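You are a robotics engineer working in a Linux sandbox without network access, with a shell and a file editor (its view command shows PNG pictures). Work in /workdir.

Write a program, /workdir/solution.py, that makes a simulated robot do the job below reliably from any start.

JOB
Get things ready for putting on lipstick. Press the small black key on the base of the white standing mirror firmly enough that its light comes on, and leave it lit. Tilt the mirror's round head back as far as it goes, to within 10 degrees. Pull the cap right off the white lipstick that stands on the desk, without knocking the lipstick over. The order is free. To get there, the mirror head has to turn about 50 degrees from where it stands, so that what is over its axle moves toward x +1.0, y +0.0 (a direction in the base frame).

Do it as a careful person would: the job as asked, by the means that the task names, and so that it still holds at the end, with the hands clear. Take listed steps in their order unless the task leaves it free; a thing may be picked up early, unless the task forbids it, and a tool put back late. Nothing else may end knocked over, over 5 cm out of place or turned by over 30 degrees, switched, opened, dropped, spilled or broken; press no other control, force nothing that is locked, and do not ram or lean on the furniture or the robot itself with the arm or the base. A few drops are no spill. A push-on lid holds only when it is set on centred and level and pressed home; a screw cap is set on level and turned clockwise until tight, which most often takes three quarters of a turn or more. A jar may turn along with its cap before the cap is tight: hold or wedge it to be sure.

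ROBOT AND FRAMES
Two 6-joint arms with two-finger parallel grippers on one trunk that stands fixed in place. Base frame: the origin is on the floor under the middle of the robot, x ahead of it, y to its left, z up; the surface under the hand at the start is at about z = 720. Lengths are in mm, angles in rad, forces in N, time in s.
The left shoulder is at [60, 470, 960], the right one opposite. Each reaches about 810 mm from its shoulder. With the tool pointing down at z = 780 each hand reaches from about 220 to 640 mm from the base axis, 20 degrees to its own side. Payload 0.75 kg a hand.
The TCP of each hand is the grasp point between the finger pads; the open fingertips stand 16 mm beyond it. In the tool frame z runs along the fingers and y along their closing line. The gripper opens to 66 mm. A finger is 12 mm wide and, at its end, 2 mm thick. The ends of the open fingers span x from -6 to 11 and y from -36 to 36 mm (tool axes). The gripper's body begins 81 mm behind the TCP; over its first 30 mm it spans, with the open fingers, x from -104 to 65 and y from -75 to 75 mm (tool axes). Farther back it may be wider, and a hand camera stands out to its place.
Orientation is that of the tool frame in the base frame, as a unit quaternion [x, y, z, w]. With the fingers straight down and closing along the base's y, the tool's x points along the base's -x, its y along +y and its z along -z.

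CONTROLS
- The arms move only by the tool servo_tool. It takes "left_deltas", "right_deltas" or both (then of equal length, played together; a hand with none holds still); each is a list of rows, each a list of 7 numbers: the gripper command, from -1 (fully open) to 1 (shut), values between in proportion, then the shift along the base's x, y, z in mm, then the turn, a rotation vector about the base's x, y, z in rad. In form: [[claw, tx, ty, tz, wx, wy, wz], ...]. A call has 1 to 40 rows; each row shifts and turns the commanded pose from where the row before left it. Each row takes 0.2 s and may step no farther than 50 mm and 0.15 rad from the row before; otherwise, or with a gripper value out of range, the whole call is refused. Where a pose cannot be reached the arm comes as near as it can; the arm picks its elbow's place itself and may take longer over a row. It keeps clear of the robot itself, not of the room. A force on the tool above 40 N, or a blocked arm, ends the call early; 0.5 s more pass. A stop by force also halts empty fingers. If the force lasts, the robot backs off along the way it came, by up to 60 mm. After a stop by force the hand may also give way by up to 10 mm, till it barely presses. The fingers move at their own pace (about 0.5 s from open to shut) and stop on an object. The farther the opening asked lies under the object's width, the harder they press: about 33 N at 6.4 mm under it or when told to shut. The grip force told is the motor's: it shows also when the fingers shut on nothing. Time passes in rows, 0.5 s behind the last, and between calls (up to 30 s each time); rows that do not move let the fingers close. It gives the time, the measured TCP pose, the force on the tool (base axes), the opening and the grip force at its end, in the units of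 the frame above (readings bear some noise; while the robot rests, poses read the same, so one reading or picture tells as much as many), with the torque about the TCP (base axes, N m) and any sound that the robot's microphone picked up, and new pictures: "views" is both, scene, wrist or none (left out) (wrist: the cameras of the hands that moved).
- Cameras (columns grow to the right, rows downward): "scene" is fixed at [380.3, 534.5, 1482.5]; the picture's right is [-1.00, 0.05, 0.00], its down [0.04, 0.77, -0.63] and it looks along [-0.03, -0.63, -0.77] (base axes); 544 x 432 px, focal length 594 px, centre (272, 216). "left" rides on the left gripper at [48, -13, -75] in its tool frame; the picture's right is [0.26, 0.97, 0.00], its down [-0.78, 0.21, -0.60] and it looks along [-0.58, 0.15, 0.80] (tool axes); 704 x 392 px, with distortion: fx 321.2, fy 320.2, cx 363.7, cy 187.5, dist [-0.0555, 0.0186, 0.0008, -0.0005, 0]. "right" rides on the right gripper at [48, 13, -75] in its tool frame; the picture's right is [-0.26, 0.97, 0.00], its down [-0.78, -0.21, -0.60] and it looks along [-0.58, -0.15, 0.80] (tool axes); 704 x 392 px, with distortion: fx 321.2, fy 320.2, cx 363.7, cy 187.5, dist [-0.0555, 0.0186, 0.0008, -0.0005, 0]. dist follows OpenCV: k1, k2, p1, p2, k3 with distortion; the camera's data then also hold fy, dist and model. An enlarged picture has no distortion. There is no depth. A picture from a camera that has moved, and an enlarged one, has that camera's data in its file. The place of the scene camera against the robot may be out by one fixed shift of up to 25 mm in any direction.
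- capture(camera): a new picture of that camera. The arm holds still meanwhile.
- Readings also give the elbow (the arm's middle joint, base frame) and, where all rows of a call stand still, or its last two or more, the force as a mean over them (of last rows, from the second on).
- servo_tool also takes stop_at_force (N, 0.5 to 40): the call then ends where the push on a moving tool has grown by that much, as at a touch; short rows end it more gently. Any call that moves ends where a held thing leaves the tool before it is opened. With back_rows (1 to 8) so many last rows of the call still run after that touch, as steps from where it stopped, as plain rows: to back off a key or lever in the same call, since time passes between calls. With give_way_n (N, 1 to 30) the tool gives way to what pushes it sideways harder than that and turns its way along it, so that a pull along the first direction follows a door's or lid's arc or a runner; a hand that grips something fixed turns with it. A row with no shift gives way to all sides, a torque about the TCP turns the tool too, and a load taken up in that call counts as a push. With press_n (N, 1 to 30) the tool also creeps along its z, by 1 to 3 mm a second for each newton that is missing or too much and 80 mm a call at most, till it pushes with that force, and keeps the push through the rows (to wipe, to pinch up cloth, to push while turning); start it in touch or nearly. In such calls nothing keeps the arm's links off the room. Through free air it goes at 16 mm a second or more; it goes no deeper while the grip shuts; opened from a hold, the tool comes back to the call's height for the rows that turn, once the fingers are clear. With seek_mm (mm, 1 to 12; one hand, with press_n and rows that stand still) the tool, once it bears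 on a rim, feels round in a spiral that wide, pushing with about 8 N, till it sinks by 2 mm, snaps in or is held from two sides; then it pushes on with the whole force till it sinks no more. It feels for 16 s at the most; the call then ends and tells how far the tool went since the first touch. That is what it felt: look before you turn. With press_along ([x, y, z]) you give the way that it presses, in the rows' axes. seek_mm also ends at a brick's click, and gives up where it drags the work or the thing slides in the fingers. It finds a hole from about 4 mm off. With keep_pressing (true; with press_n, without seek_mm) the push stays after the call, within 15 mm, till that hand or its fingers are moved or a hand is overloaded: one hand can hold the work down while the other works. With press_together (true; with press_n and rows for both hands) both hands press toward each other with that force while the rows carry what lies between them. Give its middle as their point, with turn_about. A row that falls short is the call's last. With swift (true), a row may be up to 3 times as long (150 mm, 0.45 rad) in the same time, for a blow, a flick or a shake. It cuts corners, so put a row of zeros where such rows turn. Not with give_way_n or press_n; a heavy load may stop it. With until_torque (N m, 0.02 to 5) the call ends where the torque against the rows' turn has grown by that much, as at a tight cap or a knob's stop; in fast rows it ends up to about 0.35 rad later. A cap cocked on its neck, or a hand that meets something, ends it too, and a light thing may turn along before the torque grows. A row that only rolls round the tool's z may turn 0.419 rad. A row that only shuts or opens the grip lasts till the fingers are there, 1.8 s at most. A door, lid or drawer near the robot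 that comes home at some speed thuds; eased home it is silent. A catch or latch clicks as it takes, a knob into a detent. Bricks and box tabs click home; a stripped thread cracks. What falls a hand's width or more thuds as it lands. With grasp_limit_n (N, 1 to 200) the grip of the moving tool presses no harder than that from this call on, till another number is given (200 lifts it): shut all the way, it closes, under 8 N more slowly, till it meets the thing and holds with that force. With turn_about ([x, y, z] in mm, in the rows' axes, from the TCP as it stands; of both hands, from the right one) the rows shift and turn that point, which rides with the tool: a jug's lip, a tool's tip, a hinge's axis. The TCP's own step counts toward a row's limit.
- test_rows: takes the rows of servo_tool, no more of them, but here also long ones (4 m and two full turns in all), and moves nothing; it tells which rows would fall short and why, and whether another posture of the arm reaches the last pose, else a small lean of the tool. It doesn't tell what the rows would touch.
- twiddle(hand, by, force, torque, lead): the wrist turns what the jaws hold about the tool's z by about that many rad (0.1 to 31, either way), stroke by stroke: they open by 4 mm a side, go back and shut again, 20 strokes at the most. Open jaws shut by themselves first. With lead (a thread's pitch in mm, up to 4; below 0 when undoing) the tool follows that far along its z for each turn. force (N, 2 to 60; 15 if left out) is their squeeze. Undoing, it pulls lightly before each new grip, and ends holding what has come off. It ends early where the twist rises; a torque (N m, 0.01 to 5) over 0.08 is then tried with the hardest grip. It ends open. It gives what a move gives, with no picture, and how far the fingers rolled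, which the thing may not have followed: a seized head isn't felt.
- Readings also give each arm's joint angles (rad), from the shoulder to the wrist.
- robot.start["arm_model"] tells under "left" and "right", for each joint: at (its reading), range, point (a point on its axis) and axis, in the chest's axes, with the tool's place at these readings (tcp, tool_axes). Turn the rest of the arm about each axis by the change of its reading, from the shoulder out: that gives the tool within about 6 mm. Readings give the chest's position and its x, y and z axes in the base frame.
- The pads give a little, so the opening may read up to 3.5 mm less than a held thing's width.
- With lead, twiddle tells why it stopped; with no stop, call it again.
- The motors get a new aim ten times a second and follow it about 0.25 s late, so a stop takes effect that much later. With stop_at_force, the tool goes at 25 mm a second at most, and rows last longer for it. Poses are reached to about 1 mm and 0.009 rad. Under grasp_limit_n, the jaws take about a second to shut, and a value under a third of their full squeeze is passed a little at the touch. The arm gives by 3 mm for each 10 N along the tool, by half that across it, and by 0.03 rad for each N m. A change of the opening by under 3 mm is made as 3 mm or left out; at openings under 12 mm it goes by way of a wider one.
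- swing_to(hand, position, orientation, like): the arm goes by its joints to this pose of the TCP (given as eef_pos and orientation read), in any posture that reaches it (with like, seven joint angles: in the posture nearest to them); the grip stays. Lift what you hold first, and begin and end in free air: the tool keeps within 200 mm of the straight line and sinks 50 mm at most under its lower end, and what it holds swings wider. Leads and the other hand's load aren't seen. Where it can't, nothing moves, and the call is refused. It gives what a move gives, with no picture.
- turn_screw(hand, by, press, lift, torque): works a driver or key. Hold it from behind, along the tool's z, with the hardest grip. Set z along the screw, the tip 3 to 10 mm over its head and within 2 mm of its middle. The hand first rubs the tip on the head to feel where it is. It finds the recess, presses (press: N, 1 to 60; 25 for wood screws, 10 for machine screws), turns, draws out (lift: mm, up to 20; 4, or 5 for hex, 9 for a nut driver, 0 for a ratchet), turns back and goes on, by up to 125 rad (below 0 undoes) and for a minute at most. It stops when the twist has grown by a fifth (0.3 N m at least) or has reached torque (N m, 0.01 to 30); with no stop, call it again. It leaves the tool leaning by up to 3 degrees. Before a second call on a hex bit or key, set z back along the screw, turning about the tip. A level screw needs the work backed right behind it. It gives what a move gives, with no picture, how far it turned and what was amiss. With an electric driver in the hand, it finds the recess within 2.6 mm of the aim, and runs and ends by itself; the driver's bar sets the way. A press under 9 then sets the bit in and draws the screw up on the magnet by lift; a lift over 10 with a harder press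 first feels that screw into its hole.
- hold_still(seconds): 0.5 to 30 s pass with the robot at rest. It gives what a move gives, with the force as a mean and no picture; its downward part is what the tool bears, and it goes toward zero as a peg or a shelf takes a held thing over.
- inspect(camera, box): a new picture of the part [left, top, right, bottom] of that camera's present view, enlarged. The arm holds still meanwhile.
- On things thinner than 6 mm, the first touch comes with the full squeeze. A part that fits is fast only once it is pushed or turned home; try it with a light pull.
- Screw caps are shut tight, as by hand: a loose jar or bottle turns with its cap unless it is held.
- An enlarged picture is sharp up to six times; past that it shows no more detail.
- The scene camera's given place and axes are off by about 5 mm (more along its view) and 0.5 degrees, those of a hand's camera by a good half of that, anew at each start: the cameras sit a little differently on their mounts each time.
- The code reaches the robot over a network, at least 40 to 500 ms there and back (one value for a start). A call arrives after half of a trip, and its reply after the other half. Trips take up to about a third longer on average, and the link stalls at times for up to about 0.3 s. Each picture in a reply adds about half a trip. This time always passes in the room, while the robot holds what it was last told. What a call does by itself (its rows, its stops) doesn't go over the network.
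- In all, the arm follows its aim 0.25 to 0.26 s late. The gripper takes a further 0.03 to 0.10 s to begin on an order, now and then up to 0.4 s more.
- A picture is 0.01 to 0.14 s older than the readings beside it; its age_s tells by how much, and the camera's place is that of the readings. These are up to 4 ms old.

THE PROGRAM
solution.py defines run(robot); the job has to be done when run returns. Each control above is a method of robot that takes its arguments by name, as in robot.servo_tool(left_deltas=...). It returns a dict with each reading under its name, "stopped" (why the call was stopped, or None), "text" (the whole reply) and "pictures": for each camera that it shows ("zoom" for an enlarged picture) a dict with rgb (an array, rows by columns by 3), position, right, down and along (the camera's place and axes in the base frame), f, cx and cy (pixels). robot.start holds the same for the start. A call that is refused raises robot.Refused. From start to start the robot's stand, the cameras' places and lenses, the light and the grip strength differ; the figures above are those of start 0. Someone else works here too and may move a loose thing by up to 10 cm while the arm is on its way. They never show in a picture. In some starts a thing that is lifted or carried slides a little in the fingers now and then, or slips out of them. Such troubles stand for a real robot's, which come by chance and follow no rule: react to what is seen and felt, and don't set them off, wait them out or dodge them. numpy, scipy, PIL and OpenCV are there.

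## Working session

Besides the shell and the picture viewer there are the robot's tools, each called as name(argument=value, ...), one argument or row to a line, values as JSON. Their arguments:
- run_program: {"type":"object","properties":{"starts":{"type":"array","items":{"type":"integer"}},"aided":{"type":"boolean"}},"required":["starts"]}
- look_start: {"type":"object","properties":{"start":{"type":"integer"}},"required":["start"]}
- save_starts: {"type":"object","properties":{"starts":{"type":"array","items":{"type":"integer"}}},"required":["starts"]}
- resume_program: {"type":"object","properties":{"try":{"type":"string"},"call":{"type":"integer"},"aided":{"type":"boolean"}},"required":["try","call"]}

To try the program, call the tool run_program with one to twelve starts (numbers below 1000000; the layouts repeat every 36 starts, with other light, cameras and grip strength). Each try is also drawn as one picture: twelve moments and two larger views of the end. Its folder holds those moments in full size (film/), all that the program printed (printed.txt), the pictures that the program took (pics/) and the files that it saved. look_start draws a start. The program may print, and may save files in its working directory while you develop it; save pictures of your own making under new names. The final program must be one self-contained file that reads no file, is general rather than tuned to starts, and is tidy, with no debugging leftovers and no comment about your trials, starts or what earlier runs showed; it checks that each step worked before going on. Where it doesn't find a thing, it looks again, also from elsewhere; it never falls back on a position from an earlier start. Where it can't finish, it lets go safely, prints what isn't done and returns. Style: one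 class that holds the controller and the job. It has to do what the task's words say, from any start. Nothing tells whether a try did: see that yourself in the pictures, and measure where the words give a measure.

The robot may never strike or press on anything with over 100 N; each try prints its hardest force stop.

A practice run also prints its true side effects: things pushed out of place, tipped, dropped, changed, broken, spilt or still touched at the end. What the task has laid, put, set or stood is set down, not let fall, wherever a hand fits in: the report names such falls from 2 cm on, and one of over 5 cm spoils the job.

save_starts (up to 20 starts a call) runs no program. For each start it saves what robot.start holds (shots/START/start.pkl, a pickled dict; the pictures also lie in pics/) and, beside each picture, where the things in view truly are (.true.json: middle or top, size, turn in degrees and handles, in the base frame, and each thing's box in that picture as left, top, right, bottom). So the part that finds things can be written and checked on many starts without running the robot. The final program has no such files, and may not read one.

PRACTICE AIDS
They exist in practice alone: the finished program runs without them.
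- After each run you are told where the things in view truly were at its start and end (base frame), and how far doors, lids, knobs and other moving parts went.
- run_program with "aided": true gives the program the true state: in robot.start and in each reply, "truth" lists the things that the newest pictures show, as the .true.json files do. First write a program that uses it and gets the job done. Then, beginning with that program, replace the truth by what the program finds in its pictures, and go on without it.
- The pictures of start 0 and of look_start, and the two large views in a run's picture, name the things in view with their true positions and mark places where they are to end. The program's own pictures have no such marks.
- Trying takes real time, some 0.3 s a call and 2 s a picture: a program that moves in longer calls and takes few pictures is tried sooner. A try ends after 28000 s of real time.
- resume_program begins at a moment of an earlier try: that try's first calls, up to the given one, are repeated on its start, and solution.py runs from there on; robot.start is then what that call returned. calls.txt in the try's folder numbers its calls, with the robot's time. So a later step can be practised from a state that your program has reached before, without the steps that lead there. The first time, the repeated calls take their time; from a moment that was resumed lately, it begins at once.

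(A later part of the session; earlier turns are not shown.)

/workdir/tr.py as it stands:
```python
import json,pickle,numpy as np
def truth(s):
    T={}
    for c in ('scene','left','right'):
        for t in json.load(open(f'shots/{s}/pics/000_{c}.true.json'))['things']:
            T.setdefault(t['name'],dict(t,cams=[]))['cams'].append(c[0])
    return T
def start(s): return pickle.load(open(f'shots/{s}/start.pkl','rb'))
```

```bash
cd /workdir && cat src/d_vis.py
```

```text
    # ---------------------------------------------------------------- the things

    def desk(self):
        return self.state[self.slot["desk"]][0]

    def place(self, thing, state=None):
        """The foot and the axes of a thing."""
        state = self.state if state is None else state
        values, desk = state[self.slot[thing]], state[self.slot["desk"]][0]
        if thing == "mirror":
            return np.array([values[0], values[1], desk]), turn(values[2] * UP)
        return values[:3] + desk * UP, turn([values[3], values[4], 0])

    def tilt(self):
        return self.state[self.slot["mirror"]][3]

    @staticmethod
    def mirror_outline(eye, tilt):
        back = turn(tilt * LEFT) @ AHEAD
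        parts = [circle(KEY - .7 * UP, UP, KEY_R, 16),
                 disc_outline(BASE_H / 2 * UP, UP, BASE_R, BASE_H / 2, 2.3, eye, 48),
                 rod_outline([0, -80, BAR_Z], [0, 80, BAR_Z], TUBE_R, eye, 10),
                 rod_outline([0, POST_Y, 70], [0, POST_Y, 195], TUBE_R, eye, 10),
                 rod_outline([0, -POST_Y, 70], [0, -POST_Y, 195], TUBE_R, eye, 10),
                 disc_outline(AXLE - .5 * back, back, HEAD_R, HEAD_HALF, 3.2, eye, 48),
                 circle(AXLE - HEAD_HALF * back, back, GLASS_R, 48)]
        points, tangents = map(np.vstack, zip(*parts))
        part = np.repeat(np.arange(len(parts)), [len(p) for p, _ in parts])
        sight = eye - points
        faces = np.sort((dot(AXLE - points, back) + np.array([[-1], [1]]) * HEAD_HALF) / (sight @ back + 1e-9), axis=0)
        share = np.clip(dot(AXLE - points, sight) / dot(sight, sight), *faces)
        behind_head = (share > 0) & (np.linalg.norm(points + share[:, None] * sight - AXLE, axis=1) < HEAD_R + 4)
        share = -points[:, 0] / (sight[:, 0] + 1e-9)
        _, y, z = np.abs(points + share[:, None] * sight - BAR_Z * UP).T
        behind_bar = (share > 0) & (z < 16) & (y < POST_Y + TUBE_R)
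        hidden = behind_head & (part < 5) | behind_bar & (part < 2) | (part == 6) & (unit(AXLE - eye) @ back < .3)
        return points, tangents, np.zeros_like(points), ~hidden

    @staticmethod
    def tube_outline(eye, height, rings):
        """An upright tube of the lipstick's width, with the near halves of rings, given as height: change of tone."""
        parts = [rod_outline(2 * UP, (height - 2) * UP, STICK_R, eye, int(height / 4))]
        parts += [circle(z * UP, UP, STICK_R - .2, 20) for z in rings]
        points, tangents = map(np.vstack, zip(*parts))
        changes = np.repeat([WARMER, *rings.values()], [len(p) for p, _ in parts], axis=0)
        shown = dot(points[:, :2], unit(eye[:2])) > .4 * STICK_R
        shown[:len(parts[0][0])] = True
        if eye[2] > height + 25:
            shown |= points[:, 2] == height
        return points, tangents, changes, shown

    def outline(self, view, thing, state):
        """A thing's edges in the base frame: points, tangents, changes of tone (zero for any), and which face the camera."""
        if thing == "fingers":
            foot, axes = self.pose(view["hand"], view["q"], state)
            lines = [(np.add(line, [0, view["half"], 0]) * [1, side, 1])[::side]
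                     for side in (1, -1) for line in FINGER_EDGES]
            points = np.vstack([np.linspace(a, b, 14)[2:-2] for a, b in lines])
            tangents = np.repeat([unit(b - a) for a, b in lines], 10, axis=0)
            return foot + points @ axes.T, tangents @ axes.T, np.tile(BRIGHTER, (len(points), 1)), np.ones(len(points), bool)
        foot, axes = self.place(thing, state)
        eye, lid = axes.T @ (self.camera(view, state)[0] - foot), WARMER / 2 - BRIGHTER
        if thing == "mirror":
            points, tangents, *rest = self.mirror_outline(eye, state[self.slot[thing]][3])
        elif thing == "cap":
            points, tangents, *rest = self.tube_outline(eye, CAP_H, {0: WARMER, CAP_H: lid})
        elif "cap" in self.known:
            points, tangents, *rest = self.tube_outline(eye, BAND_Z, {0: WARMER, BAND_Z: -WARMER})
        else:
            rings = {0: WARMER, BAND_Z: -WARMER, BODY_H: WARMER, BODY_H + CAP_H: lid}
            points, tangents, *rest = self.tube_outline(eye, BODY_H + CAP_H, rings)
        return foot + points @ axes.T, tangents @ axes.T, *rest

    # ---------------------------------------------------------------- pictures

    def camera(self, view, state=None):
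        state = self.state if state is None else state
        arm, (tcp, frame) = self.arms[view["hand"]], self.pose(view["hand"], view["q"], state)
        return tcp + frame @ (arm["eye"] + state[self.slot[view["hand"]]][15:]), frame @ arm["lens"]

    def project(self, view, points, state=None):
        """Pixel places of base-frame points; what lies behind the camera lands far outside the picture."""
        eye, axes = self.camera(view, state)
        local, picture = (points - eye) @ axes, view["picture"]
        depth = np.maximum(local[..., 2], 1e-3)
        x, y = local[..., 0] / depth, local[..., 1] / depth
        k1, k2, p1, p2, k3 = picture.get("dist", np.zeros(5))
        r = np.minimum(x * x + y * y, 4)
        grow = 1 + r * (k1 + r * (k2 + r * k3))
        x, y = x * grow + p1 * 2 * x * y + p2 * (r + 2 * x * x), y * grow + p1 * (r + 2 * y * y) + p2 * 2 * x * y
        uv = np.stack([picture["cx"] + picture["f"] * x, picture["cy"] + picture.get("fy", picture["f"]) * y], -1)
        return np.where(local[..., 2:] > 5, np.clip(uv, -1e4, 1e4), -1e4)

    @staticmethod
    def lookup(image, uv, layer=Ellipsis):
        """Nearest pixel values; zero outside the picture."""
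        u, v = np.moveaxis(np.round(uv).astype(int), -1, 0)
        rows, columns = image.shape[-2:]
        inside = (u >= 2) & (u < columns - 2) & (v >= 2) & (v < rows - 2)
        return image[layer, np.clip(v, 0, rows - 1), np.clip(u, 0, columns - 1)] * inside

    def make_view(self, hand, picture):
        """A picture with its joint readings, its log brightness and colour, and the part that no gripper hides."""
        logs = np.log(cv2.GaussianBlur(picture["rgb"].astype(np.float32), (0, 0), .8) + 12)
        red, green, blue = np.moveaxis(logs, -1, 0)
        view = {"hand": hand, "picture": picture, "q": self.joints(hand), "half": self.reply[hand + "_opening"] / 2,
                "tones": np.dstack([logs.mean(2), 1.5 * (red - blue), 1.5 * green - .75 * (red + blue)]),
                "free": np.ones(red.shape, bool), "edges": {}, "found": set()}
        if hand not in self.known and self.match(view, "fingers"):
            self.known.add(hand)
        hidden = np.zeros(red.shape, np.uint8)
        tcp, frame = self.pose(hand)
        for side in (1, -1):
            for hull in FINGER_HULLS:
                corners = self.project(view, tcp + (np.add(hull, view["half"] * LEFT) * [1, side, 1]) @ frame.T)
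                cv2.fillConvexPoly(hidden, cv2.convexHull(corners.astype(np.int32)), 1)
        centres, radii = self.hand_balls(other(hand))
        distances = np.linalg.norm(centres - self.camera(view)[0], axis=1)
        for (u, v), radius in zip(self.project(view, centres), picture["f"] * radii / distances):
            cv2.circle(hidden, (int(u), int(v)), int(radius) + 1, 1, -1)
        view["free"] = cv2.dilate(hidden, np.ones((9, 9))) == 0
        return view

    @staticmethod
    def edge_layers(view, width):
        """For each of 8 directions, how much more edge lies within width pixels than is usual thereabouts."""
        if width not in view["edges"]:
            du, dv = (cv2.Sobel(view["tones"], cv2.CV_32F, *order, scale=1 / 8) for order in ((1, 0), (0, 1)))
            layers = []
            for angle in np.arange(8) * np.pi / 8:
                c, s = float(np.cos(angle)), float(np.sin(angle))
                edge = np.linalg.norm(c * du + s * dv, axis=2) - 1.5 * np.linalg.norm(c * dv - s * du, axis=2)
                edge = cv2.dilate(np.clip(edge / .04, 0, 1) * view["free"], np.ones((width, width)))
                edge = cv2.GaussianBlur(edge, (0, 0), width / 2)
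                layers.append((edge - .7 * cv2.blur(edge, (6 * width, 6 * width))) * view["free"])
            view["edges"][width] = np.array(layers)
        return view["edges"][width]

    @staticmethod
    def nearest_edges(view, uv, normals, changes, reach):
        """Offset along each normal to the likeliest edge, and that edge's strength."""
        steps = np.arange(-reach - 1.5, reach + 1.51, .5)
        line = uv[:, None] + steps[:, None] * normals[:, None]
        along = 1.5 * normals[:, None, ::-1] * [-1, 1]
        profile = sum(sample(view["tones"], line + side * along) for side in (-1, 0, 1)) / 3
        slope, steps = (profile[:, 4:] - profile[:, :-4]) / 2, steps[3:-3]
        slope = np.maximum(dot(slope, changes[:, None]), 0) + np.linalg.norm(slope, axis=2) * (.35 if changes.any() else 1)
        before, here, after = slope[:, :-2], slope[:, 1:-1], slope[:, 2:]
        peaks = here * (here >= before) * (here > after)
        best = np.arange(len(uv)), np.argmax(np.minimum(peaks, .05 + peaks / 4) * np.exp(-(steps / reach) ** 2), axis=1)
        fine = (before - after)[best] / np.minimum((before - 2 * here + after)[best], -1e-9) / 4
        return steps[best[1]] + np.clip(fine, -.5, .5), peaks[best]

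    def linearise(self, view, thing, state, entries):
        """The seen outline's pixels, normals, changes of tone and expected errors, and how it moves with entries of the state."""
        points, tangents, changes, shown = self.outline(view, thing, state)
        uv = self.project(view, points, state)
        shown = shown & self.lookup(view["free"], uv)
        normals = unit(self.project(view, points + .2 * tangents, state) - uv)[:, ::-1] * [-1, 1]
        slopes = []
        for entry in entries:
            nudged = state + 1e-5 * (np.arange(len(state)) == entry)
            slopes.append((self.project(view, self.outline(view, thing, nudged)[0], nudged) - uv) / 1e-5)
        blur = np.clip(170 / np.linalg.norm(points - self.camera(view, state)[0], axis=1), 1, 1 if thing == "fingers" else 2)
        return uv[shown], normals[shown], changes[shown], blur[shown], np.stack(slopes, -1)[shown]

    def rough_fit(self, view, thing, prior, own, entries):
        """The best of many random states about the prior, judged by the edges near the outline."""
        state = prior.copy()
        for width, shrink in ((11, 1.2), (7, .4), (4, .15)):
            uv, normals, _, _, slopes = self.linearise(view, thing, state, entries)
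            draws = shrink * self.random.normal(size=(3000, len(entries))) @ np.linalg.cholesky(own).T
            shifts = np.einsum("pck,dk->dpc", slopes, draws, optimize=True)
            if len(uv) and shifts.std() > width / 8:
                layer = np.round(np.arctan2(normals[:, 1], normals[:, 0]) * 8 / np.pi).astype(int) % 8
                scores = self.lookup(self.edge_layers(view, width), uv + shifts, layer).sum(1)
                state[entries] += draws[np.argmax(scores)]
        return state

    def fine_fit(self, view, thing, state, prior, cov, entries, least):
        """Iterated Kalman update from state. Gives the share of the outline that lies on edges, the state and its covariance."""
        for reach in (7, 6, 5, 4, 3, 3):
            uv, normals, changes, blur, slopes = self.linearise(view, thing, state, entries)
            if len(uv) < least:
                return 0.0, prior, cov
            offsets, strength = self.nearest_edges(view, uv, normals, changes, reach)
            weights = np.sqrt(np.minimum(strength / .04, 1) / (1 + (4 * offsets / reach / blur) ** 2)) / blur
            rows = np.zeros((len(uv), len(state)))
            rows[:, entries] = np.einsum("pc,pck->pk", normals, slopes) * weights[:, None]
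            gain = np.linalg.solve(rows @ cov @ rows.T + np.eye(len(uv)), rows @ cov).T
            state = prior + gain @ (weights * offsets + rows @ (state - prior))
        change = (state - prior)[entries]
        plausible = change @ np.linalg.solve(cov[np.ix_(entries, entries)], change) < 60
        cov = cov - gain @ rows @ cov
        return plausible * np.mean((np.abs(offsets) < 1.2 * blur) & (strength > .012)), state, (cov + cov.T) / 2

    def align(self, view, thing, prior, cov, least=None):
        """Fits a thing's outline to the picture, from the prior and, if that isn't convincing, from a wider search."""
        arm = self.slot[view["hand"]]
        entries = arm[15:] if thing == "fingers" else np.r_[arm, self.slot["desk"], self.slot[thing]]
        least = least or (60 if thing == "mirror" else 24)
        fits = [self.fine_fit(view, thing, prior, prior, cov, entries, least)]
        if fits[0][0] < .85:
            start = self.rough_fit(view, thing, prior, cov[np.ix_(entries, entries)], entries)
            fits.append(self.fine_fit(view, thing, start, prior, cov, entries, least))
        return max(fits, key=lambda fit: fit[0])

    def loosen(self, entries, spread):
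        """Tells the filter that these entries may have changed by about so much."""
        self.cov[entries, entries] += np.square(spread)

    def match(self, view, thing):
        """Looks for a thing where it is expected, or nudged a little from there, and learns from it if it is found."""
        fit = self.align(view, thing, self.state, self.cov)
        if fit[0] < .8 and thing in NUDGE:
            cov, entries = self.cov.copy(), self.slot[thing]
            cov[entries, entries] += np.square(NUDGE[thing])
            fit = max(fit, self.align(view, thing, self.state, cov), key=lambda result: result[0] + .1 * (result is fit))
        return self.accept(view, thing, *fit)

    def accept(self, view, thing, share, state, cov):
        if share < (.6 if thing in TUBES else .68):
            return False
        self.state, self.cov = state, cov
        self.known.add(thing)
        view["found"].add(thing)
        return True

    def likeness(self, view, thing, spots, state=None):
        """From 0 to 1, how well the colours at each spot on the desk fit the mirror's key or a white tube."""
        def tones(offsets):
            uv = self.project(view, spots[:, None] + offsets, state)
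            values = sample(view["tones"], uv)
            return values[..., 0], values[..., 1], self.lookup(view["free"], uv)

        if thing == "mirror":
            (key, _, seen), (base, warmth, clear) = tones(KEY[2] * UP + 6 * spokes(UP, 8)), tones(BASE_H * UP + 15 * spokes(UP, 12))
            marks = [(np.sort(base, axis=1)[:, 1] - key.mean(1)) / .8, seen.all(1), clear.mean(1),
                     (self.desk_warmth(view) - warmth.mean(1)) / .2]
        else:
            height, eye = CAP_H if thing == "cap" else BODY_H + CAP_H, self.camera(view, state)[0]
            front = unit((eye - spots) * [1, 1, 0])[:, None] * STICK_R
            side = np.cross(UP, front)
            levels = height - np.linspace(4, CAP_H - 6, 5)[:, None]
            _, wall, clear = tones(front + levels * UP)
            flanks = [tones(sign * 1.5 * side + np.array([[6], [16], [30]]) * UP)[1] for sign in (1, -1)]
            marks = [clear.mean(1)] + [(flank.max(1) - wall.max(1)) / .15 for flank in flanks]
            if eye[2] > self.desk() + height + 25:
                lid, warmth, seen = tones(height * UP + 5.5 * spokes(UP, 8))
                marks += [seen.mean(1), (lid.min(1) - 4.9) / .3, 1.3 - np.ptp(lid, axis=1) / .3,
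                          (self.desk_warmth(view) - warmth.max(1)) / .2]
            if thing == "stick":
                _, band, shown = tones(front + np.linspace(BAND_Z, BODY_H, 4)[:, None] * UP)
                _, body, _ = tones(front + np.array([[14], [18]]) * UP)
                marks += [shown.all(1), (band.max(1) - np.maximum(wall.mean(1), body.mean(1))) / .15]
        return np.prod(np.clip(marks, 0, 1), axis=0)

    def desk_spots(self, view, pitch):
        """A grid of places on the desk, as far as the picture shows them."""
        spots = np.mgrid[180:750:pitch, -500:500:pitch].reshape(2, -1).T @ np.eye(2, 3) + self.desk() * UP
        return spots[self.lookup(view["free"], self.project(view, spots))]

    def desk_warmth(self, view):
        if "warmth" not in view:
            warmth = self.lookup(view["tones"][..., 1], self.project(view, self.desk_spots(view, 10)))
            view["warmth"] = np.percentile(warmth, 70) if len(warmth) else 0.0
        return view["warmth"]

    def search(self, view, thing):
        """Looks for a thing anywhere in the picture, whatever was known of its place."""
        entries, fits = self.slot[thing], []
        cov = self.cov.copy()
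        cov[entries, :] = cov[:, entries] = 0
        cov[entries, entries] = np.square(SPREAD[thing])
        spots = self.desk_spots(view, 3)
        scores = np.concatenate([self.likeness(view, thing, part) for part in np.array_split(spots, 4) if len(part)] + [[]])
        while len(fits) < 4 and scores.max(initial=0) > .1 and not (fits and fits[-1][0] > .85):
            spot = spots[np.argmax(scores)]
            scores[np.linalg.norm(spots - spot, axis=1) < 12] = 0
            state, mark = self.state.copy(), KEY if thing == "mirror" else 30 * UP
            state[entries] = np.r_[spot[:2] - mark[:2], (0, self.tilt()) if thing == "mirror" else (0, 0, 0)]

            def mark_pixel(values):
                foot, axes = self.place(thing, values)
                return self.project(view, foot + axes @ mark, values)

            rows = np.array([mark_pixel(state + nudge) - mark_pixel(state) for nudge in 1e-5 * np.eye(len(state))]).T / 1e-5
            pinned = cov - cov @ rows.T @ np.linalg.solve(rows @ cov @ rows.T + 16 * np.eye(2), rows @ cov)
            share, state, after = self.align(view, thing, state, (pinned + pinned.T) / 2)
            if thing in TUBES:
                share *= self.likeness(view, thing, self.place(thing, state)[0][None], state)[0] > .3
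            fits.append((share, state, after))
        return bool(fits) and self.accept(view, thing, *max(fits, key=lambda fit: fit[0]))
```

```bash
cd /workdir && cat src/e_plan.py
```

```text
    # ---------------------------------------------------------------- clearances

    def hand_balls(self, hand, q=None, opening=None):
        """Centres and radii of balls that cover a hand and its forearm, as it stands or at joint readings q."""
        q = self.joints(hand) if q is None else q
        opening = self.reply[hand + "_opening"] if opening is None else opening
        balls = [(x, y, -94, 17) for x in (-15, 15) for y in np.linspace(-62, 62, 7)]
        balls += [(-82, 0, -112, 30), (-45, 0, -112, 20), (52, 13 if hand == "right" else -13, -82, 14)]
        balls += [(0, 0, z, 36) for z in (-130, -165, -200)]
        for z in (15, 9, 2, -7, -18, -31, -46, -65):
            width, radius = min(4.6 + .36 * (17 - z), 26), min(1.5 + .12 * (17 - z), 9)
            balls += [(2.5 + x * (width - radius), side * (opening / 2 + radius), z, radius)
                      for x in (-1, 1) for side in (-1, 1)]
        balls = np.array(balls)
        tcp, frame = self.pose(hand, q)
        points = self.chain(self.arms[hand], q + self.state[self.slot[hand]][:6])[2]
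        forearm = np.linspace(points[..., 4, :], points[..., 2, :], 7, axis=-2)[..., 1:, :]
        centres = np.concatenate([tcp[..., None, :] + balls[:, :3] @ transposed(frame), forearm], -2)
        return centres, np.r_[balls[:, 3], [30] * 6]

    def solids(self, tilt=None):
        """The known things as named cylinders: centre, axis, radius and half length."""
        solids = []
        if "mirror" in self.known:
            foot, axes = self.place("mirror")
            back = turn((self.tilt() if tilt is None else tilt) * LEFT) @ AHEAD
            parts = [("base", BASE_H / 2 * UP, UP, BASE_R, BASE_H / 2), ("head", AXLE, back, HEAD_R, HEAD_HALF),
                     ("yoke", BAR_Z * UP, LEFT, TUBE_R, POST_Y)]
            for side in (-LEFT, LEFT):
                parts += [("yoke", POST_Y * side + 126 * UP, UP, TUBE_R, 96), ("yoke", AXLE + POST_Y * side, LEFT, 10, 16)]
            solids += [(name, foot + axes @ centre, axes @ axis, *size) for name, centre, axis, *size in parts]
        for thing, height in (("stick", BODY_H + CAP_H), ("cap", CAP_H)):
            if thing in self.known:
                solids.append((thing, self.place(thing)[0] + height / 2 * UP, UP, STICK_R, height / 2))
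        return solids

    def gap(self, hand, q, opening=None, skip=(), tilt=None):
        """The smallest gap round a hand at any array of joint readings, leaving out what skip names."""
        centres, radii = self.hand_balls(hand, q, opening)
        x, _, z = np.moveaxis(centres, -1, 0)
        gaps = [np.maximum(x - SHELF_X, z - SHELF_Z), z - self.desk() + 15 * ("desk" in skip)]
        gaps += [cylinder_distance(centres, *shape) for name, *shape in self.solids(tilt) if name not in skip]
        if other(hand) not in skip:
            gaps.append(self.ball_distance(centres, *self.hand_balls(other(hand))))
        return (np.min(gaps, axis=0) - radii).min(-1)

    @staticmethod
    def ball_distance(points, centres, radii):
        distances = cdist(points.reshape(-1, 3), centres) - radii
        return distances.min(1).reshape(points.shape[:-1])

    def travel(self, hand, goal, skip=(), tolerance=None):
        """Goes to joint readings by the shortest clear way, directly or through one other posture."""
        start, limits = self.joints(hand), self.arms[hand]["range"]
        ends = self.gap(hand, np.array([start, goal]), skip=skip)
        best = -np.inf, None
        for spread, count in ((0, 1), (.1, 60), (.25, 200), (.45, 400)):
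            vias = (start + goal) / 2 + spread * self.random.normal(size=(count, 6)) * [.7, 1, 1, 1, 1, .5]
            vias = np.clip(vias, np.maximum(limits[:, 0], [-9, -9, .2, -9, .25, -9]), limits[:, 1])
            ways = np.concatenate([np.linspace(start, vias, 11, axis=1), np.linspace(vias, goal, 11, axis=1)[:, 1:]], 1)
            tcps, frames = self.pose(hand, ways)
            lengths = np.linalg.norm(np.diff(tcps, axis=1), axis=2)
            lengths = np.maximum(lengths, 250 * np.linalg.norm(turn_between(frames[:, :-1], frames[:, 1:]), axis=2))
            gone = np.c_[np.zeros(count), np.cumsum(lengths, axis=1)]
            wanted = np.minimum(30, np.minimum(ends[0] - 3 + .2 * gone, ends[1] - 3 + .2 * (gone[:, -1:] - gone)))
            lack = np.maximum(wanted - self.gap(hand, ways, skip=skip), 0).max(1)
            pick = np.argmax(-lack - gone[:, -1] / 100)
            best = max(best, (-lack[pick], ways[pick], gone[pick]), key=lambda way: way[0])
            if best[0] > -2:
                break
        lack, way, gone = best
        if lack < -15:
            raise RuntimeError(f"the {hand} hand has no clear way")
        marks = np.linspace(0, gone[-1], int(gone[-1] / 28) + 3)[1:]
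        if not self.follow(hand, np.transpose([np.interp(marks, gone, joint) for joint in way.T])):
            raise RuntimeError(f"the {hand} hand was stopped: {self.reply['stopped']}")
        if tolerance:
            self.settle(hand, goal, tolerance)

    def gaze(self, hand, target, azimuth, pitch, distance):
        """Clear joint readings that show a target between the open fingertips, as nearly as possible in the way asked."""
        turns, leans, zooms = (grid.ravel() for grid in np.mgrid[-60:61:10, -24:25:8, 0:5])
        frames, eye = pointing(azimuth + turns, pitch + leans), self.arms[hand]["eye"]
        sight = eye + (distance + 35 * zooms[:, None]) * unit(TIP * UP - eye)
        q, room = self.solve(hand, target - apply(frames, sight), frames)
        lack = np.maximum(30 - self.gap(hand, q), 0)
        costs = np.abs(turns) / 10 + np.abs(leans) / 6 + 2 * zooms + lack / 2 + 100 * ((room < .1) | (lack > 18))
        if costs.min() >= 100:
            raise RuntimeError(f"the {hand} hand can't get a view of {np.round(target)}")
        return q[np.argmin(costs)]
```

```bash
cd /workdir && cat src/f_job.py
```

```text
    # ---------------------------------------------------------------- finding things

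    def look(self, hand):
        self.loosen(self.slot[hand][9:15], [.5] * 3 + [.0015] * 3)
        return self.make_view(hand, self.robot.capture(camera=hand)["pictures"][hand])

    def middle(self, thing):
        return self.place(thing)[0] + (100 if thing == "mirror" else 35) * UP

    def park(self, hand):
        side = 1 if hand == "left" else -1
        self.travel(hand, self.solve(hand, np.array([270.0, 240 * side, 1050]), pointing(0, 90))[0])

    def scan(self, hand, thing):
        """Looks over the desk from high up until a thing is found."""
        side = 1 if hand == "left" else -1
        for y, azimuth, pitch in ((150, 0, 90), (50, 0, 90), (280, 0, 90), (150, 25, 85), (150, -25, 85), (-30, 0, 90)):
            q, room = self.solve(hand, np.array([270.0, y * side, 1050]), pointing(-azimuth * side, pitch))
            if room > 0 and self.gap(hand, q) > 15:
                self.travel(hand, q)
                view = self.look(hand)
                if self.search(view, thing):
                    return
        raise RuntimeError(f"the {thing} wasn't found")

    def study(self, hand, thing, gazes):
        """Looks at a thing from each of several sides (azimuth, pitch, distance), and anew if it isn't where it was."""
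        for _ in range(4):
            hits = 0
            for gaze in gazes:
                self.travel(hand, self.gaze(hand, self.middle(thing), *gaze))
                view = self.look(hand)
                if self.match(view, thing):
                    hits += 1
                elif self.search(view, thing):
                    hits = 0
                if thing != "mirror":
                    self.match(view, "mirror")
            if hits >= min(2, len(gazes)) and thing in view["found"]:
                return view
            if thing not in view["found"]:
                self.scan(hand, thing)
        raise RuntimeError(f"the {thing} couldn't be made out")

    def survey(self):
        """Draws both hands back above the desk and learns where the mirror and the hands truly are."""
        for hand in HANDS:
            self.make_view(hand, self.robot.start["pictures"][hand])
        for hand in HANDS:
            tcp, frame = self.pose(hand)
            self.slide(hand, np.array([270, tcp[1], max(tcp[2], 1050)]), frame, pace=28, tolerance=30)
        self.park("right")
        self.scan("left", "mirror")
        self.study("left", "mirror", [(-40, 80, 330), (30, 75, 300), (-25, 55, 190)])

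    def confirm(self, hand, thing):
        """Makes sure that a thing is still in its place, from a picture that may show little of it."""
        view = self.look(hand)
        if not self.accept(view, thing, *self.align(view, thing, self.state, self.cov, least=14)):
            raise RuntimeError(f"the {thing} wasn't where it had been")

    # ---------------------------------------------------------------- the light

    def glow(self):
        """The brightness of the mirror's ring, from 0 to 255, and that of its base."""
        view = self.study("left", "mirror", [(0, 65, 250)])
        (foot, axes), back = self.place("mirror"), turn(self.tilt() * LEFT) @ AHEAD
        levels = []
        for points in (AXLE - HEAD_HALF * back + 78 * spokes(back, 36), BASE_H * UP + 56 * spokes(UP, 36)):
            uv = self.project(view, foot + points @ axes.T)
            values = self.lookup(view["picture"]["rgb"].mean(2), uv)[self.lookup(view["free"], uv)]
            levels.append(np.median(values) if len(values) else np.nan)
        return levels

    def press_key(self, most):
        """Presses the key with the shut fingertips, harder and harder till it clicks or the force is reached."""
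        def pose(frame, back, up):
            foot, axes = self.place("mirror")
            return foot + axes @ KEY - frame @ TIP - back * unit(frame[..., 2] * [1, 1, 0]) + up * UP, frame

        azimuth, pitch = (grid.ravel() for grid in np.mgrid[-60:61:10, 38:60:4])
        frames = pointing(azimuth, pitch)
        q, room = self.solve("left", *pose(frames, 0, np.array([0, 12])[:, None, None]))
        room, gap = room.min(0), self.gap("left", q, 0, skip=("base", "desk")).min(0)
        best = np.argmax(np.minimum(gap, 22) + 80 * np.minimum(room, .2) + pitch / 10 - np.abs(azimuth) / 30)
        if room[best] < 0 or gap[best] < 4:
            raise RuntimeError("the key is out of reach")
        frame = frames[best]
        self.travel("left", self.solve("left", *pose(frame, 30, 25))[0])
        self.confirm("left", "mirror")
        self.grip("left", 0)
        self.slide("left", *pose(frame, 0, 9), tolerance=1.5)
        self.confirm("left", "mirror")
        self.sounds = ""
        self.slide("left", *pose(frame, 0, 2), pace=3, tolerance=1.5)
        for force in range(2, most + 1, 3):
            if "click" not in self.sounds:
                self.slide("left", *pose(frame, 0, -1), pace=3, push=-force, tolerance=2.5)
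        self.shift("left", 4 * UP, pace=2, tolerance=9)
        self.slide("left", *pose(frame, 0, 14), pace=4, tolerance=4)
        self.slide("left", *pose(frame, 30, 25), tolerance=9)
        self.grip("left", FULL_OPEN)
        self.loosen(self.slot["mirror"], [3, 3, .02, 0])

    def light(self):
        for most in (20, 26, 29, None):
            ring, base = self.glow()
            if ring > 235 and ring > base - 5:
                return
            if most:
                self.press_key(most)
        raise RuntimeError("the light didn't come on")

    # ---------------------------------------------------------------- the lipstick

    def grasps(self, hand, height, past, pitches, lift):
        """The better ways to take the lipstick with the fingertips' corner at a height and past its axis.

        Gives their costs, azimuths, pitches, and joint readings in front of the lipstick, at it and lifted."""
        azimuth, pitch = (grid.ravel() for grid in np.meshgrid(np.arange(-100, 101, 5), pitches))
        frames, ahead = pointing(azimuth, pitch), heading(azimuth)
        tcps = self.place("stick")[0] + height * UP + past * ahead - frames @ TIP
        q, room = self.solve(hand, np.stack([tcps - 30 * ahead + 15 * UP, tcps, tcps + lift * UP], 1), frames[:, None])
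        room, gap = room.min(1), self.gap(hand, q, NARROW, skip=("stick", "desk", other(hand))).min(1)
        costs = np.maximum(20 - gap, 0) + 100 * np.maximum(.15 - room, 0) + np.abs(pitch - pitches[0]) / 5
        costs += np.maximum(np.abs(azimuth) - 50, 0) / 4
        order = [i for i in np.argsort(costs) if room[i] > .02 and gap[i] > 5][:100]
        return costs[order], azimuth[order], pitch[order], q[order]

    def plan_grasps(self):
        """Azimuth and pitch for the right hand on the body and the left hand on the cap, or None."""
        holds = zip(*self.grasps("right", *HOLD, (35,), 0))
        costs, azimuths, pitches, q = self.grasps("left", *PULL, (48, 42, 54, 36, 30), 40)
        centres, radii = self.hand_balls("left", q, NARROW)
        best = np.inf, None
        for cost, azimuth, pitch, held in holds if len(q) else ():
            gaps = (self.ball_distance(centres, *self.hand_balls("right", held[1], 2 * STICK_R)) - radii).min((1, 2))
            totals = cost + costs + 3 * np.maximum(12 - gaps, 0) + np.where(gaps > 4, 0, np.inf)
            i = np.argmin(totals)
            if totals[i] < best[0]:
                best = totals[i], ((azimuth, pitch), (azimuths[i], pitches[i]))
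        return best[1]

    def grasp_pose(self, where, way, back=0.0, up=0.0):
        """The tool's pose for a grasp (height, how far past the axis) from a direction (azimuth, pitch)."""
        (foot, axes), frame = self.place("stick"), pointing(*way)
        return foot + where[0] * axes[:, 2] + (where[1] - back) * heading(way[0]) + up * UP - frame @ TIP, frame

    def take(self, hand, where, way, opening):
        """Goes to a grasp on the lipstick, looking again at each stop, and shuts the fingers on it."""
        self.travel(hand, self.solve(hand, *self.grasp_pose(where, way, 40, 45))[0])
        self.confirm(hand, "stick")
        self.grip(hand, opening)
        self.slide(hand, *self.grasp_pose(where, way, 25, 12), tolerance=3)
        self.confirm(hand, "stick")
        self.slide(hand, *self.grasp_pose(where, way), pace=5)
        self.confirm(hand, "stick")
        self.settle(hand, self.solve(hand, *self.grasp_pose(where, way))[0], 1.5)
        self.grip(hand, 26)
        self.grip(hand, 0)
        if not self.holds(hand):
            raise RuntimeError(f"the {hand} hand missed the lipstick")

    def holds(self, hand):
        return self.opening[hand] == 0 and 12 < self.reply[hand + "_opening"] < 22

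    def withdraw(self, hand, opening=44):
        """Lets go and backs the fingers away."""
        if self.push[hand]:
            self.shift(hand, 0 * UP, pace=3, tolerance=9)
        self.grip(hand, opening)
        back = -unit(self.pose(hand)[1][:, 2] * [1, 1, 0])
        self.shift(hand, 22 * back + 14 * UP, pace=5, tolerance=9)
        self.shift(hand, 18 * back + 36 * UP, pace=12, tolerance=9)
        self.grip(hand, FULL_OPEN)

    def pull_cap(self):
        """With both hands on the lipstick, pulls harder and harder till the cap gives, then lifts it off its sleeve."""
        tcp, frame = self.pose("left")
        seated, force, rise = self.joints("left"), 0, 0
        self.sounds = ""
        while "pop" not in self.sounds and rise < 6:
            force += 2
            if force > 32 or not all(map(self.holds, HANDS)):
                raise RuntimeError("the cap didn't come loose")
            if force > -self.push["right"]:
                self.follow("right", [self.joints("right")] * 2, -force - 4)
            self.follow("left", [self.solve("left", tcp + (rise + 1) * UP, frame)[0]], force)
            rise = (self.pose("left")[0] - tcp)[2]
        while rise < SLEEVE_H + 8 and self.holds("left"):
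            self.slide("left", tcp + min(rise + 14, SLEEVE_H + 14) * UP, frame, pace=5, tolerance=3)
            last, rise = rise, (self.pose("left")[0] - tcp)[2]
            if rise < last + 1:
                raise RuntimeError("the cap stuck on its sleeve")
        if not all(map(self.holds, HANDS)):
            raise RuntimeError("a grip slipped while the cap was pulled")
        return tcp, frame

    def uncap(self):
        self.park("left")
        if "stick" not in self.known:
            self.scan("right", "stick")
        self.study("right", "stick", [(20, 75, 300), (70, 70, 230), (40, 60, 170)])
        self.park("right")
        self.study("left", "stick", [(-30, 65, 260), (-50, 55, 180)])
        ways = self.plan_grasps()
        if not ways:
            raise RuntimeError("both hands can't get at the lipstick")
        self.park("left")
        self.take("right", HOLD, ways[0], FULL_OPEN)
        self.shift("right", -UP, pace=3, push=-6, tolerance=2.5)
        self.loosen(self.slot["stick"], [1.5, 1.5, .5, .03, .03])
        self.take("left", PULL, ways[1], NARROW)
        tcp, frame = self.pull_cap()
        aside = -65 * heading(ways[1][0])
        self.shift("left", aside * .6, tolerance=5)
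        self.slide("left", tcp + aside - (BODY_H - 8) * UP, frame, pace=10, tolerance=2)
        self.slide("left", tcp + aside - (BODY_H + 1.5) * UP, frame, pace=3, tolerance=2)
        self.state[self.slot["cap"][:2]] = (self.place("stick")[0] + aside)[:2]
        self.cov[self.slot["cap"], self.slot["cap"]] = np.square([4, 4, .2, .004, .004])
        self.known.add("cap")
        self.withdraw("left", NARROW)
        self.withdraw("right")
        self.park("left")
        self.loosen(self.slot["stick"], [3, 3, .5, .01, .01])
        self.travel("right", self.gaze("right", self.middle("stick") + aside / 2, 50, 60, 200))
        view = self.look("right")
        self.match(view, "stick"), self.match(view, "cap")
        self.park("right")

    # ---------------------------------------------------------------- the mirror's head

    def rim_pose(self, way, tilt, back=0.0):
        """The tool's pose on the head's rim. The way is the side, and the degrees from the top and of the tool's pitch."""
        (side, angle, pitch), (foot, axes) = way, self.place("mirror")
        head, frame = axes @ turn(np.multiply.outer(tilt, LEFT)), pointing(-90 * side, pitch)
        point = (HEAD_R - 1) * np.array([0, side * np.sin(np.radians(angle)), np.cos(np.radians(angle))])
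        return foot + axes @ AXLE + head @ (point - back * frame[:, 2]), head @ frame

    def plan_tilt(self):
        """The hand and the way onto the rim that leave most room over the whole turn."""
        tilts, plans = np.linspace(self.tilt(), FULL_TILT, 5), []
        for hand, side in zip(HANDS, (1, -1)):
            for way in ((side, angle, pitch) for angle in (40, 48, 56) for pitch in (15, 25, 35, 45)):
                q, room = self.solve(hand, *map(np.concatenate, zip(self.rim_pose(way, tilts), self.rim_pose(way, tilts, 45))))
                gap = self.gap(hand, q, 40, skip=("head", other(hand))).min()
                if room.min() > .02 and gap > 5:
                    slant = abs(90 - way[1] - way[2])
                    plans.append((min(gap, 20) + 60 * min(room.min(), .25) - slant / 5 + 2 * side, hand, way))
        if not plans:
            raise RuntimeError("the mirror's head is out of reach")
        return max(plans)[1:]

    def turn_head(self):
        hand, way = self.plan_tilt()
        self.park(other(hand))
        self.travel(hand, self.solve(hand, *self.rim_pose(way, self.tilt(), 70))[0])
        self.confirm(hand, "mirror")
        self.slide(hand, *self.rim_pose(way, self.tilt(), 25), tolerance=3)
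        self.confirm(hand, "mirror")
        self.slide(hand, *self.rim_pose(way, self.tilt()), pace=5)
        self.grip(hand, 26)
        self.grip(hand, 0)
        if not self.holds(hand):
            raise RuntimeError("the fingers missed the mirror's rim")
        for tilts in np.array_split(np.linspace(self.tilt(), FULL_TILT, 25)[1:], 6):
            path = self.solve(hand, *self.rim_pose(way, tilts))[0]
            self.follow(hand, path)
            self.settle(hand, path[-1], 2.5)
        self.state[self.slot["mirror"][3]] = FULL_TILT
        self.loosen(self.slot["mirror"], [3, 3, .02, .08])
        self.grip(hand, 44)
        self.slide(hand, *self.rim_pose(way, FULL_TILT, 55), tolerance=9)
        self.grip(hand, FULL_OPEN)

    def tilt_back(self):
        for _ in range(3):
            self.study("left", "mirror", [(-40, 70, 300), (-10, 65, 260)])
            if self.tilt() > FULL_TILT - np.radians(5):
                return
            self.turn_head()
        raise RuntimeError("the mirror's head didn't stay back")

    # ---------------------------------------------------------------- the whole job

    def clear_hands(self):
        """Lets go of whatever is held and backs both hands away."""
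        for hand in HANDS:
            if self.gap(hand, self.joints(hand), skip=(other(hand),)) < 25 or self.opening[hand] < FULL_OPEN:
                if self.push[hand]:
                    self.shift(hand, 0 * UP, pace=3, tolerance=9)
                self.grip(hand, max(self.opening[hand], NARROW))
                self.shift(hand, -45 * self.pose(hand)[1][:, 2] + 5 * UP, tolerance=9)
                self.grip(hand, FULL_OPEN)
        for hand in HANDS:
            self.park(hand)

    def run(self):
        self.survey()
        for name, step in (("light", self.light), ("cap", self.uncap), ("tilt", self.tilt_back)):
            for attempt in range(3):
                try:
                    step()
                    break
                except (RuntimeError, self.robot.Refused) as error:
                    print(name, error)
                    self.clear_hands()
        self.clear_hands()
```

```bash
cd /workdir && cat dev/wrap.py dev/x3.py dev/lib.py dev/rp.py mont.py; ls runs runs/013_start5 | head -80
```

```text
import time, pickle
np.set_printoptions(precision=1, suppress=True, linewidth=170)
class Dev(LipstickJob):
    n = 0; quiet = False; pend = None
    def __init__(s, robot):
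        super().__init__(robot); pickle.dump(dict(robot.start), open('start.pkl', 'wb'))
    def accept(s, view, thing, share, state, cov):
        view.setdefault('log', []).append('%s %.2f' % (thing[:4], share)); r = super().accept(view, thing, share, state, cov)
        s.dump(view); return r
    def look(s, hand):
        s.flush(); t = time.process_time()
        before = dict(state=s.state.copy(), cov=s.cov.copy(), known=set(s.known), reply={k: v for k, v in s.reply.items() if k not in ('pictures',)})
        v = super().look(hand); s.n += 1; v['n'] = s.n; s.pend = v; v['t'] = t
        before['picture'] = v['picture']; pickle.dump((hand, before), open('v%02d.pkl' % s.n, 'wb')); s.dump(v)
        return v
    def dump(s, v):
        if 'n' not in v: return
        im = v['picture']['rgb'].copy()
        for th in v['found']:
            P, _, _, sh = s.outline(v, th, s.state)
            for u in s.project(v, P)[sh]: cv2.circle(im, tuple((u * 8).round().astype(int).tolist()), 8, (255, 0, 0), -1, cv2.LINE_AA, 3)
        cv2.putText(im, '%d %s %s' % (v['n'], v['hand'][0], ' '.join(v.get('log', []))), (5, 380), 0, .6, (255, 255, 0), 1)
        cv2.imwrite('o%02d.jpg' % v['n'], im[..., ::-1])
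    def flush(s):
        v = s.pend; s.pend = None
        if v: s.note('v%02d' % v['n'], v['hand'][0], ' '.join(v.get('log', [])), '| M', s.state[s.slot['mirror']] * [1, 1, 57.3, 57.3], 'L', s.state[s.slot['stick']][:3], 'd %.1f' % s.desk())
    def note(s, *a):
        s.flush()
        with open('log.txt', 'a') as f: print('%5.1f' % s.reply['t'], *a, file=f)
    def tip(s, hand):
        p, R = s.pose(hand); return p + R @ TIP
    def servo(s, hand, steps, **o):
        s.flush(); r = super().servo(hand, steps, **o); s.calls = getattr(s, 'calls', 0) + 1
        if not r or 'sound' in s.reply['text'] or 'hear' in s.reply['text']: s.note('REPLY', s.reply['stopped'], [l for l in s.reply['text'].split('\n') if 'sound' in l or 'hear' in l])
        return r
    def settle(s, hand, q, tolerance=1.0):
        a = s.miss(hand, q); c = s.calls; super().settle(hand, q, tolerance)
        if tolerance < 3: s.note('settle', hand[0], '%.1f -> %.1f in %d' % (a, s.miss(hand, q), s.calls - c), 'tip', s.tip(hand), 'push', s.push[hand], 'F', s.reply[hand + '_ft_force'], s.reply[hand + '_wrist_torque'])
    def glow(s):
        r = super().glow(); s.note('glow', np.array(r)); return r
    def follow(s, hand, path, push=0.0):
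        q0, s0 = s.joints(hand), s.slack[hand].copy(); r = super().follow(hand, path, push)
        with open('joints.txt', 'a') as f: print('%5.1f' % s.reply['t'], hand[0], len(path), 'want', np.round(1e3 * (path[-1] - q0)).astype(int), 'err', np.round(1e3 * (path[-1] - s.joints(hand))).astype(int), 'slack', np.round(1e3 * s0).astype(int), np.round(1e3 * s.slack[hand]).astype(int), 'miss %.1f' % s.miss(hand, path[-1]), file=f)
        if push > 0 or push < 0 and s.opening['right'] > 0: s.note('push', hand[0], push, s.tip(hand), s.reply[hand + '_ft_force'])
        return r
    def plan_tilt(s):
        r = super().plan_tilt(); s.note('plan_tilt', r); return r
    def plan_grasps(s):
        r = super().plan_grasps(); s.note('plan_grasps', r and np.array(r).ravel()); return r
    def grip(s, hand, opening, **o):
        r = super().grip(hand, opening, **o)
        if opening == 0: s.note('grip', hand[0], r, s.reply[hand + '_gripper_force'], s.tip(hand))
        return r
    def clear_hands(s):
        s.note('CLEAR'); super().clear_hands()
def run(robot):
    j = Dev(robot)
    try:
        j.run()
    finally:
        j.flush()
import sys,glob,time,pickle,os; sys.path.insert(0,'/workdir')
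exec(''.join(open(f'/workdir/src/{n}.py').read() for n in('a_head','b_kin','c_move','d_vis','e_plan','f_job')))
from tr import *
np.set_printoptions(precision=1,suppress=True,linewidth=200)
class Fake:
    def __init__(s,st): s.start=st
def setup(M,L=None,s=0):
    j=LipstickJob(Fake(start(s))); j.known={'mirror','stick'}; j.state[j.slot['mirror'][:2]]=M; j.state[j.slot['stick'][:2]]=np.add(M,[-10,-240]) if L is None else L
    return j
class T(LipstickJob):
    def accept(s,view,thing,share,state,cov):
        view.setdefault('log',[]).append('%s %.2f'%(thing[:4],share)); return super().accept(view,thing,share,state,cov)
def replay(path):
    "job and view as they were when this picture was taken"
    hand,b=pickle.load(open(path,'rb')); d=os.path.dirname(path); s=int(d.split('start')[-1])
    st=pickle.load(open(d+'/start.pkl','rb')) if os.path.exists(d+'/start.pkl') else start(s)
    j=T(Fake(st)); j.state,j.cov,j.known,j.reply=b['state'],b['cov'],b['known'],b['reply']
    j.loosen(j.slot[hand][9:15],[.5]*3+[.0015]*3)
    return j,j.make_view(hand,b['picture'])
def draw(j,v,things,zoom=None):
    im=v['picture']['rgb'].copy(); im[~v['free'],2]=120
    for th in things:
        uv,n,ch,bl,_=j.linearise(v,th,j.state,[0]); 
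        if not len(uv): continue
        off,st=j.nearest_edges(v,uv,n,ch,3)
        for u,o,t in zip(uv,off/bl,st): cv2.circle(im,tuple((u*8).round().astype(int).tolist()),10,(0,255,0) if abs(o)<1.2 and t>.012 else (255,0,0),-1,cv2.LINE_AA,3)
    cv2.putText(im,' '.join(v.get('log',[])),(5,380),0,.6,(255,255,0),1); return im
def grid(ims,cols,out='/workdir/v/a.png',scale=1):
    ims=list(ims)+[ims[0]*0]*(-len(ims)%cols); W=np.vstack([np.hstack(ims[i:i+cols]) for i in range(0,len(ims),cols)])
    cv2.imwrite(out,cv2.resize(W,None,fx=scale,fy=scale,interpolation=cv2.INTER_AREA)[...,::-1])
exec(open('/workdir/dev/lib.py').read())
ims=[]
for a in sys.argv[1:]:
    run,n,th=a.split(':'); j,v=replay(glob.glob(f'/workdir/runs/{run}*/v{int(n):02d}.pkl')[0])
    for t in th.split(','):
        (j.search(v,t[1:]) if t[0]=='?' else j.match(v,t))
    th=[t.strip('?') for t in th.split(',')]
    print(a,v['log'],[len(j.linearise(v,t,j.state,[0])[0]) for t in th],[j.state[j.slot[t]] for t in th]); ims.append(draw(j,v,th))
grid(ims,2)
import sys
from PIL import Image, ImageDraw
def mont(fs,out,cols=2,scale=1.0):
    ims=[Image.open(f).convert('RGB') for f in fs]
    w=int(max(i.width for i in ims)*scale); h=int(max(i.height for i in ims)*scale)
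    W=Image.new('RGB',(w*cols,h*((len(ims)+cols-1)//cols)))
    for k,(i,f) in enumerate(zip(ims,fs)):
        i=i.resize((int(i.width*scale),int(i.height*scale)),Image.LANCZOS)
        ImageDraw.Draw(i).text((4,4),'/'.join(f.split('/')[-3::2]),fill=(255,255,0)); W.paste(i,((k%cols)*w,(k//cols)*h))
    W.save(out)
if __name__=='__main__': mont(sys.argv[4:],sys.argv[1],int(sys.argv[2]),float(sys.argv[3]))
runs:
003_start6
004_start1
005_start1
005_start6
006_start14
007_start3
008_start1
009_start1
010_start1
011_start2
012_start2
013_start0
013_start3
013_start4
013_start5
013_start7
013_start8

runs/013_start5:
calls.txt
film
film.png
joints.txt
log.txt
o01.jpg
o02.jpg
o03.jpg
o04.jpg
o05.jpg
o06.jpg
o07.jpg
o08.jpg
o09.jpg
o10.jpg
o11.jpg
o12.jpg
o13.jpg
o14.jpg
o15.jpg
o16.jpg
o17.jpg
o18.jpg
o19.jpg
o20.jpg
o21.jpg
o22.jpg
o23.jpg
o24.jpg
o25.jpg
o26.jpg
o27.jpg
o28.jpg
o29.jpg
o30.jpg
o31.jpg
o32.jpg
o33.jpg
o34.jpg
o35.jpg
o36.jpg
o37.jpg
o38.jpg
o39.jpg
o40.jpg
pics
printed.txt
solution.py
start.pkl
v01.pkl
v02.pkl
v03.pkl
v04.pkl
v05.pkl
v06.pkl
v07.pkl
v08.pkl
v09.pkl
v10.pkl
v11.pkl
```

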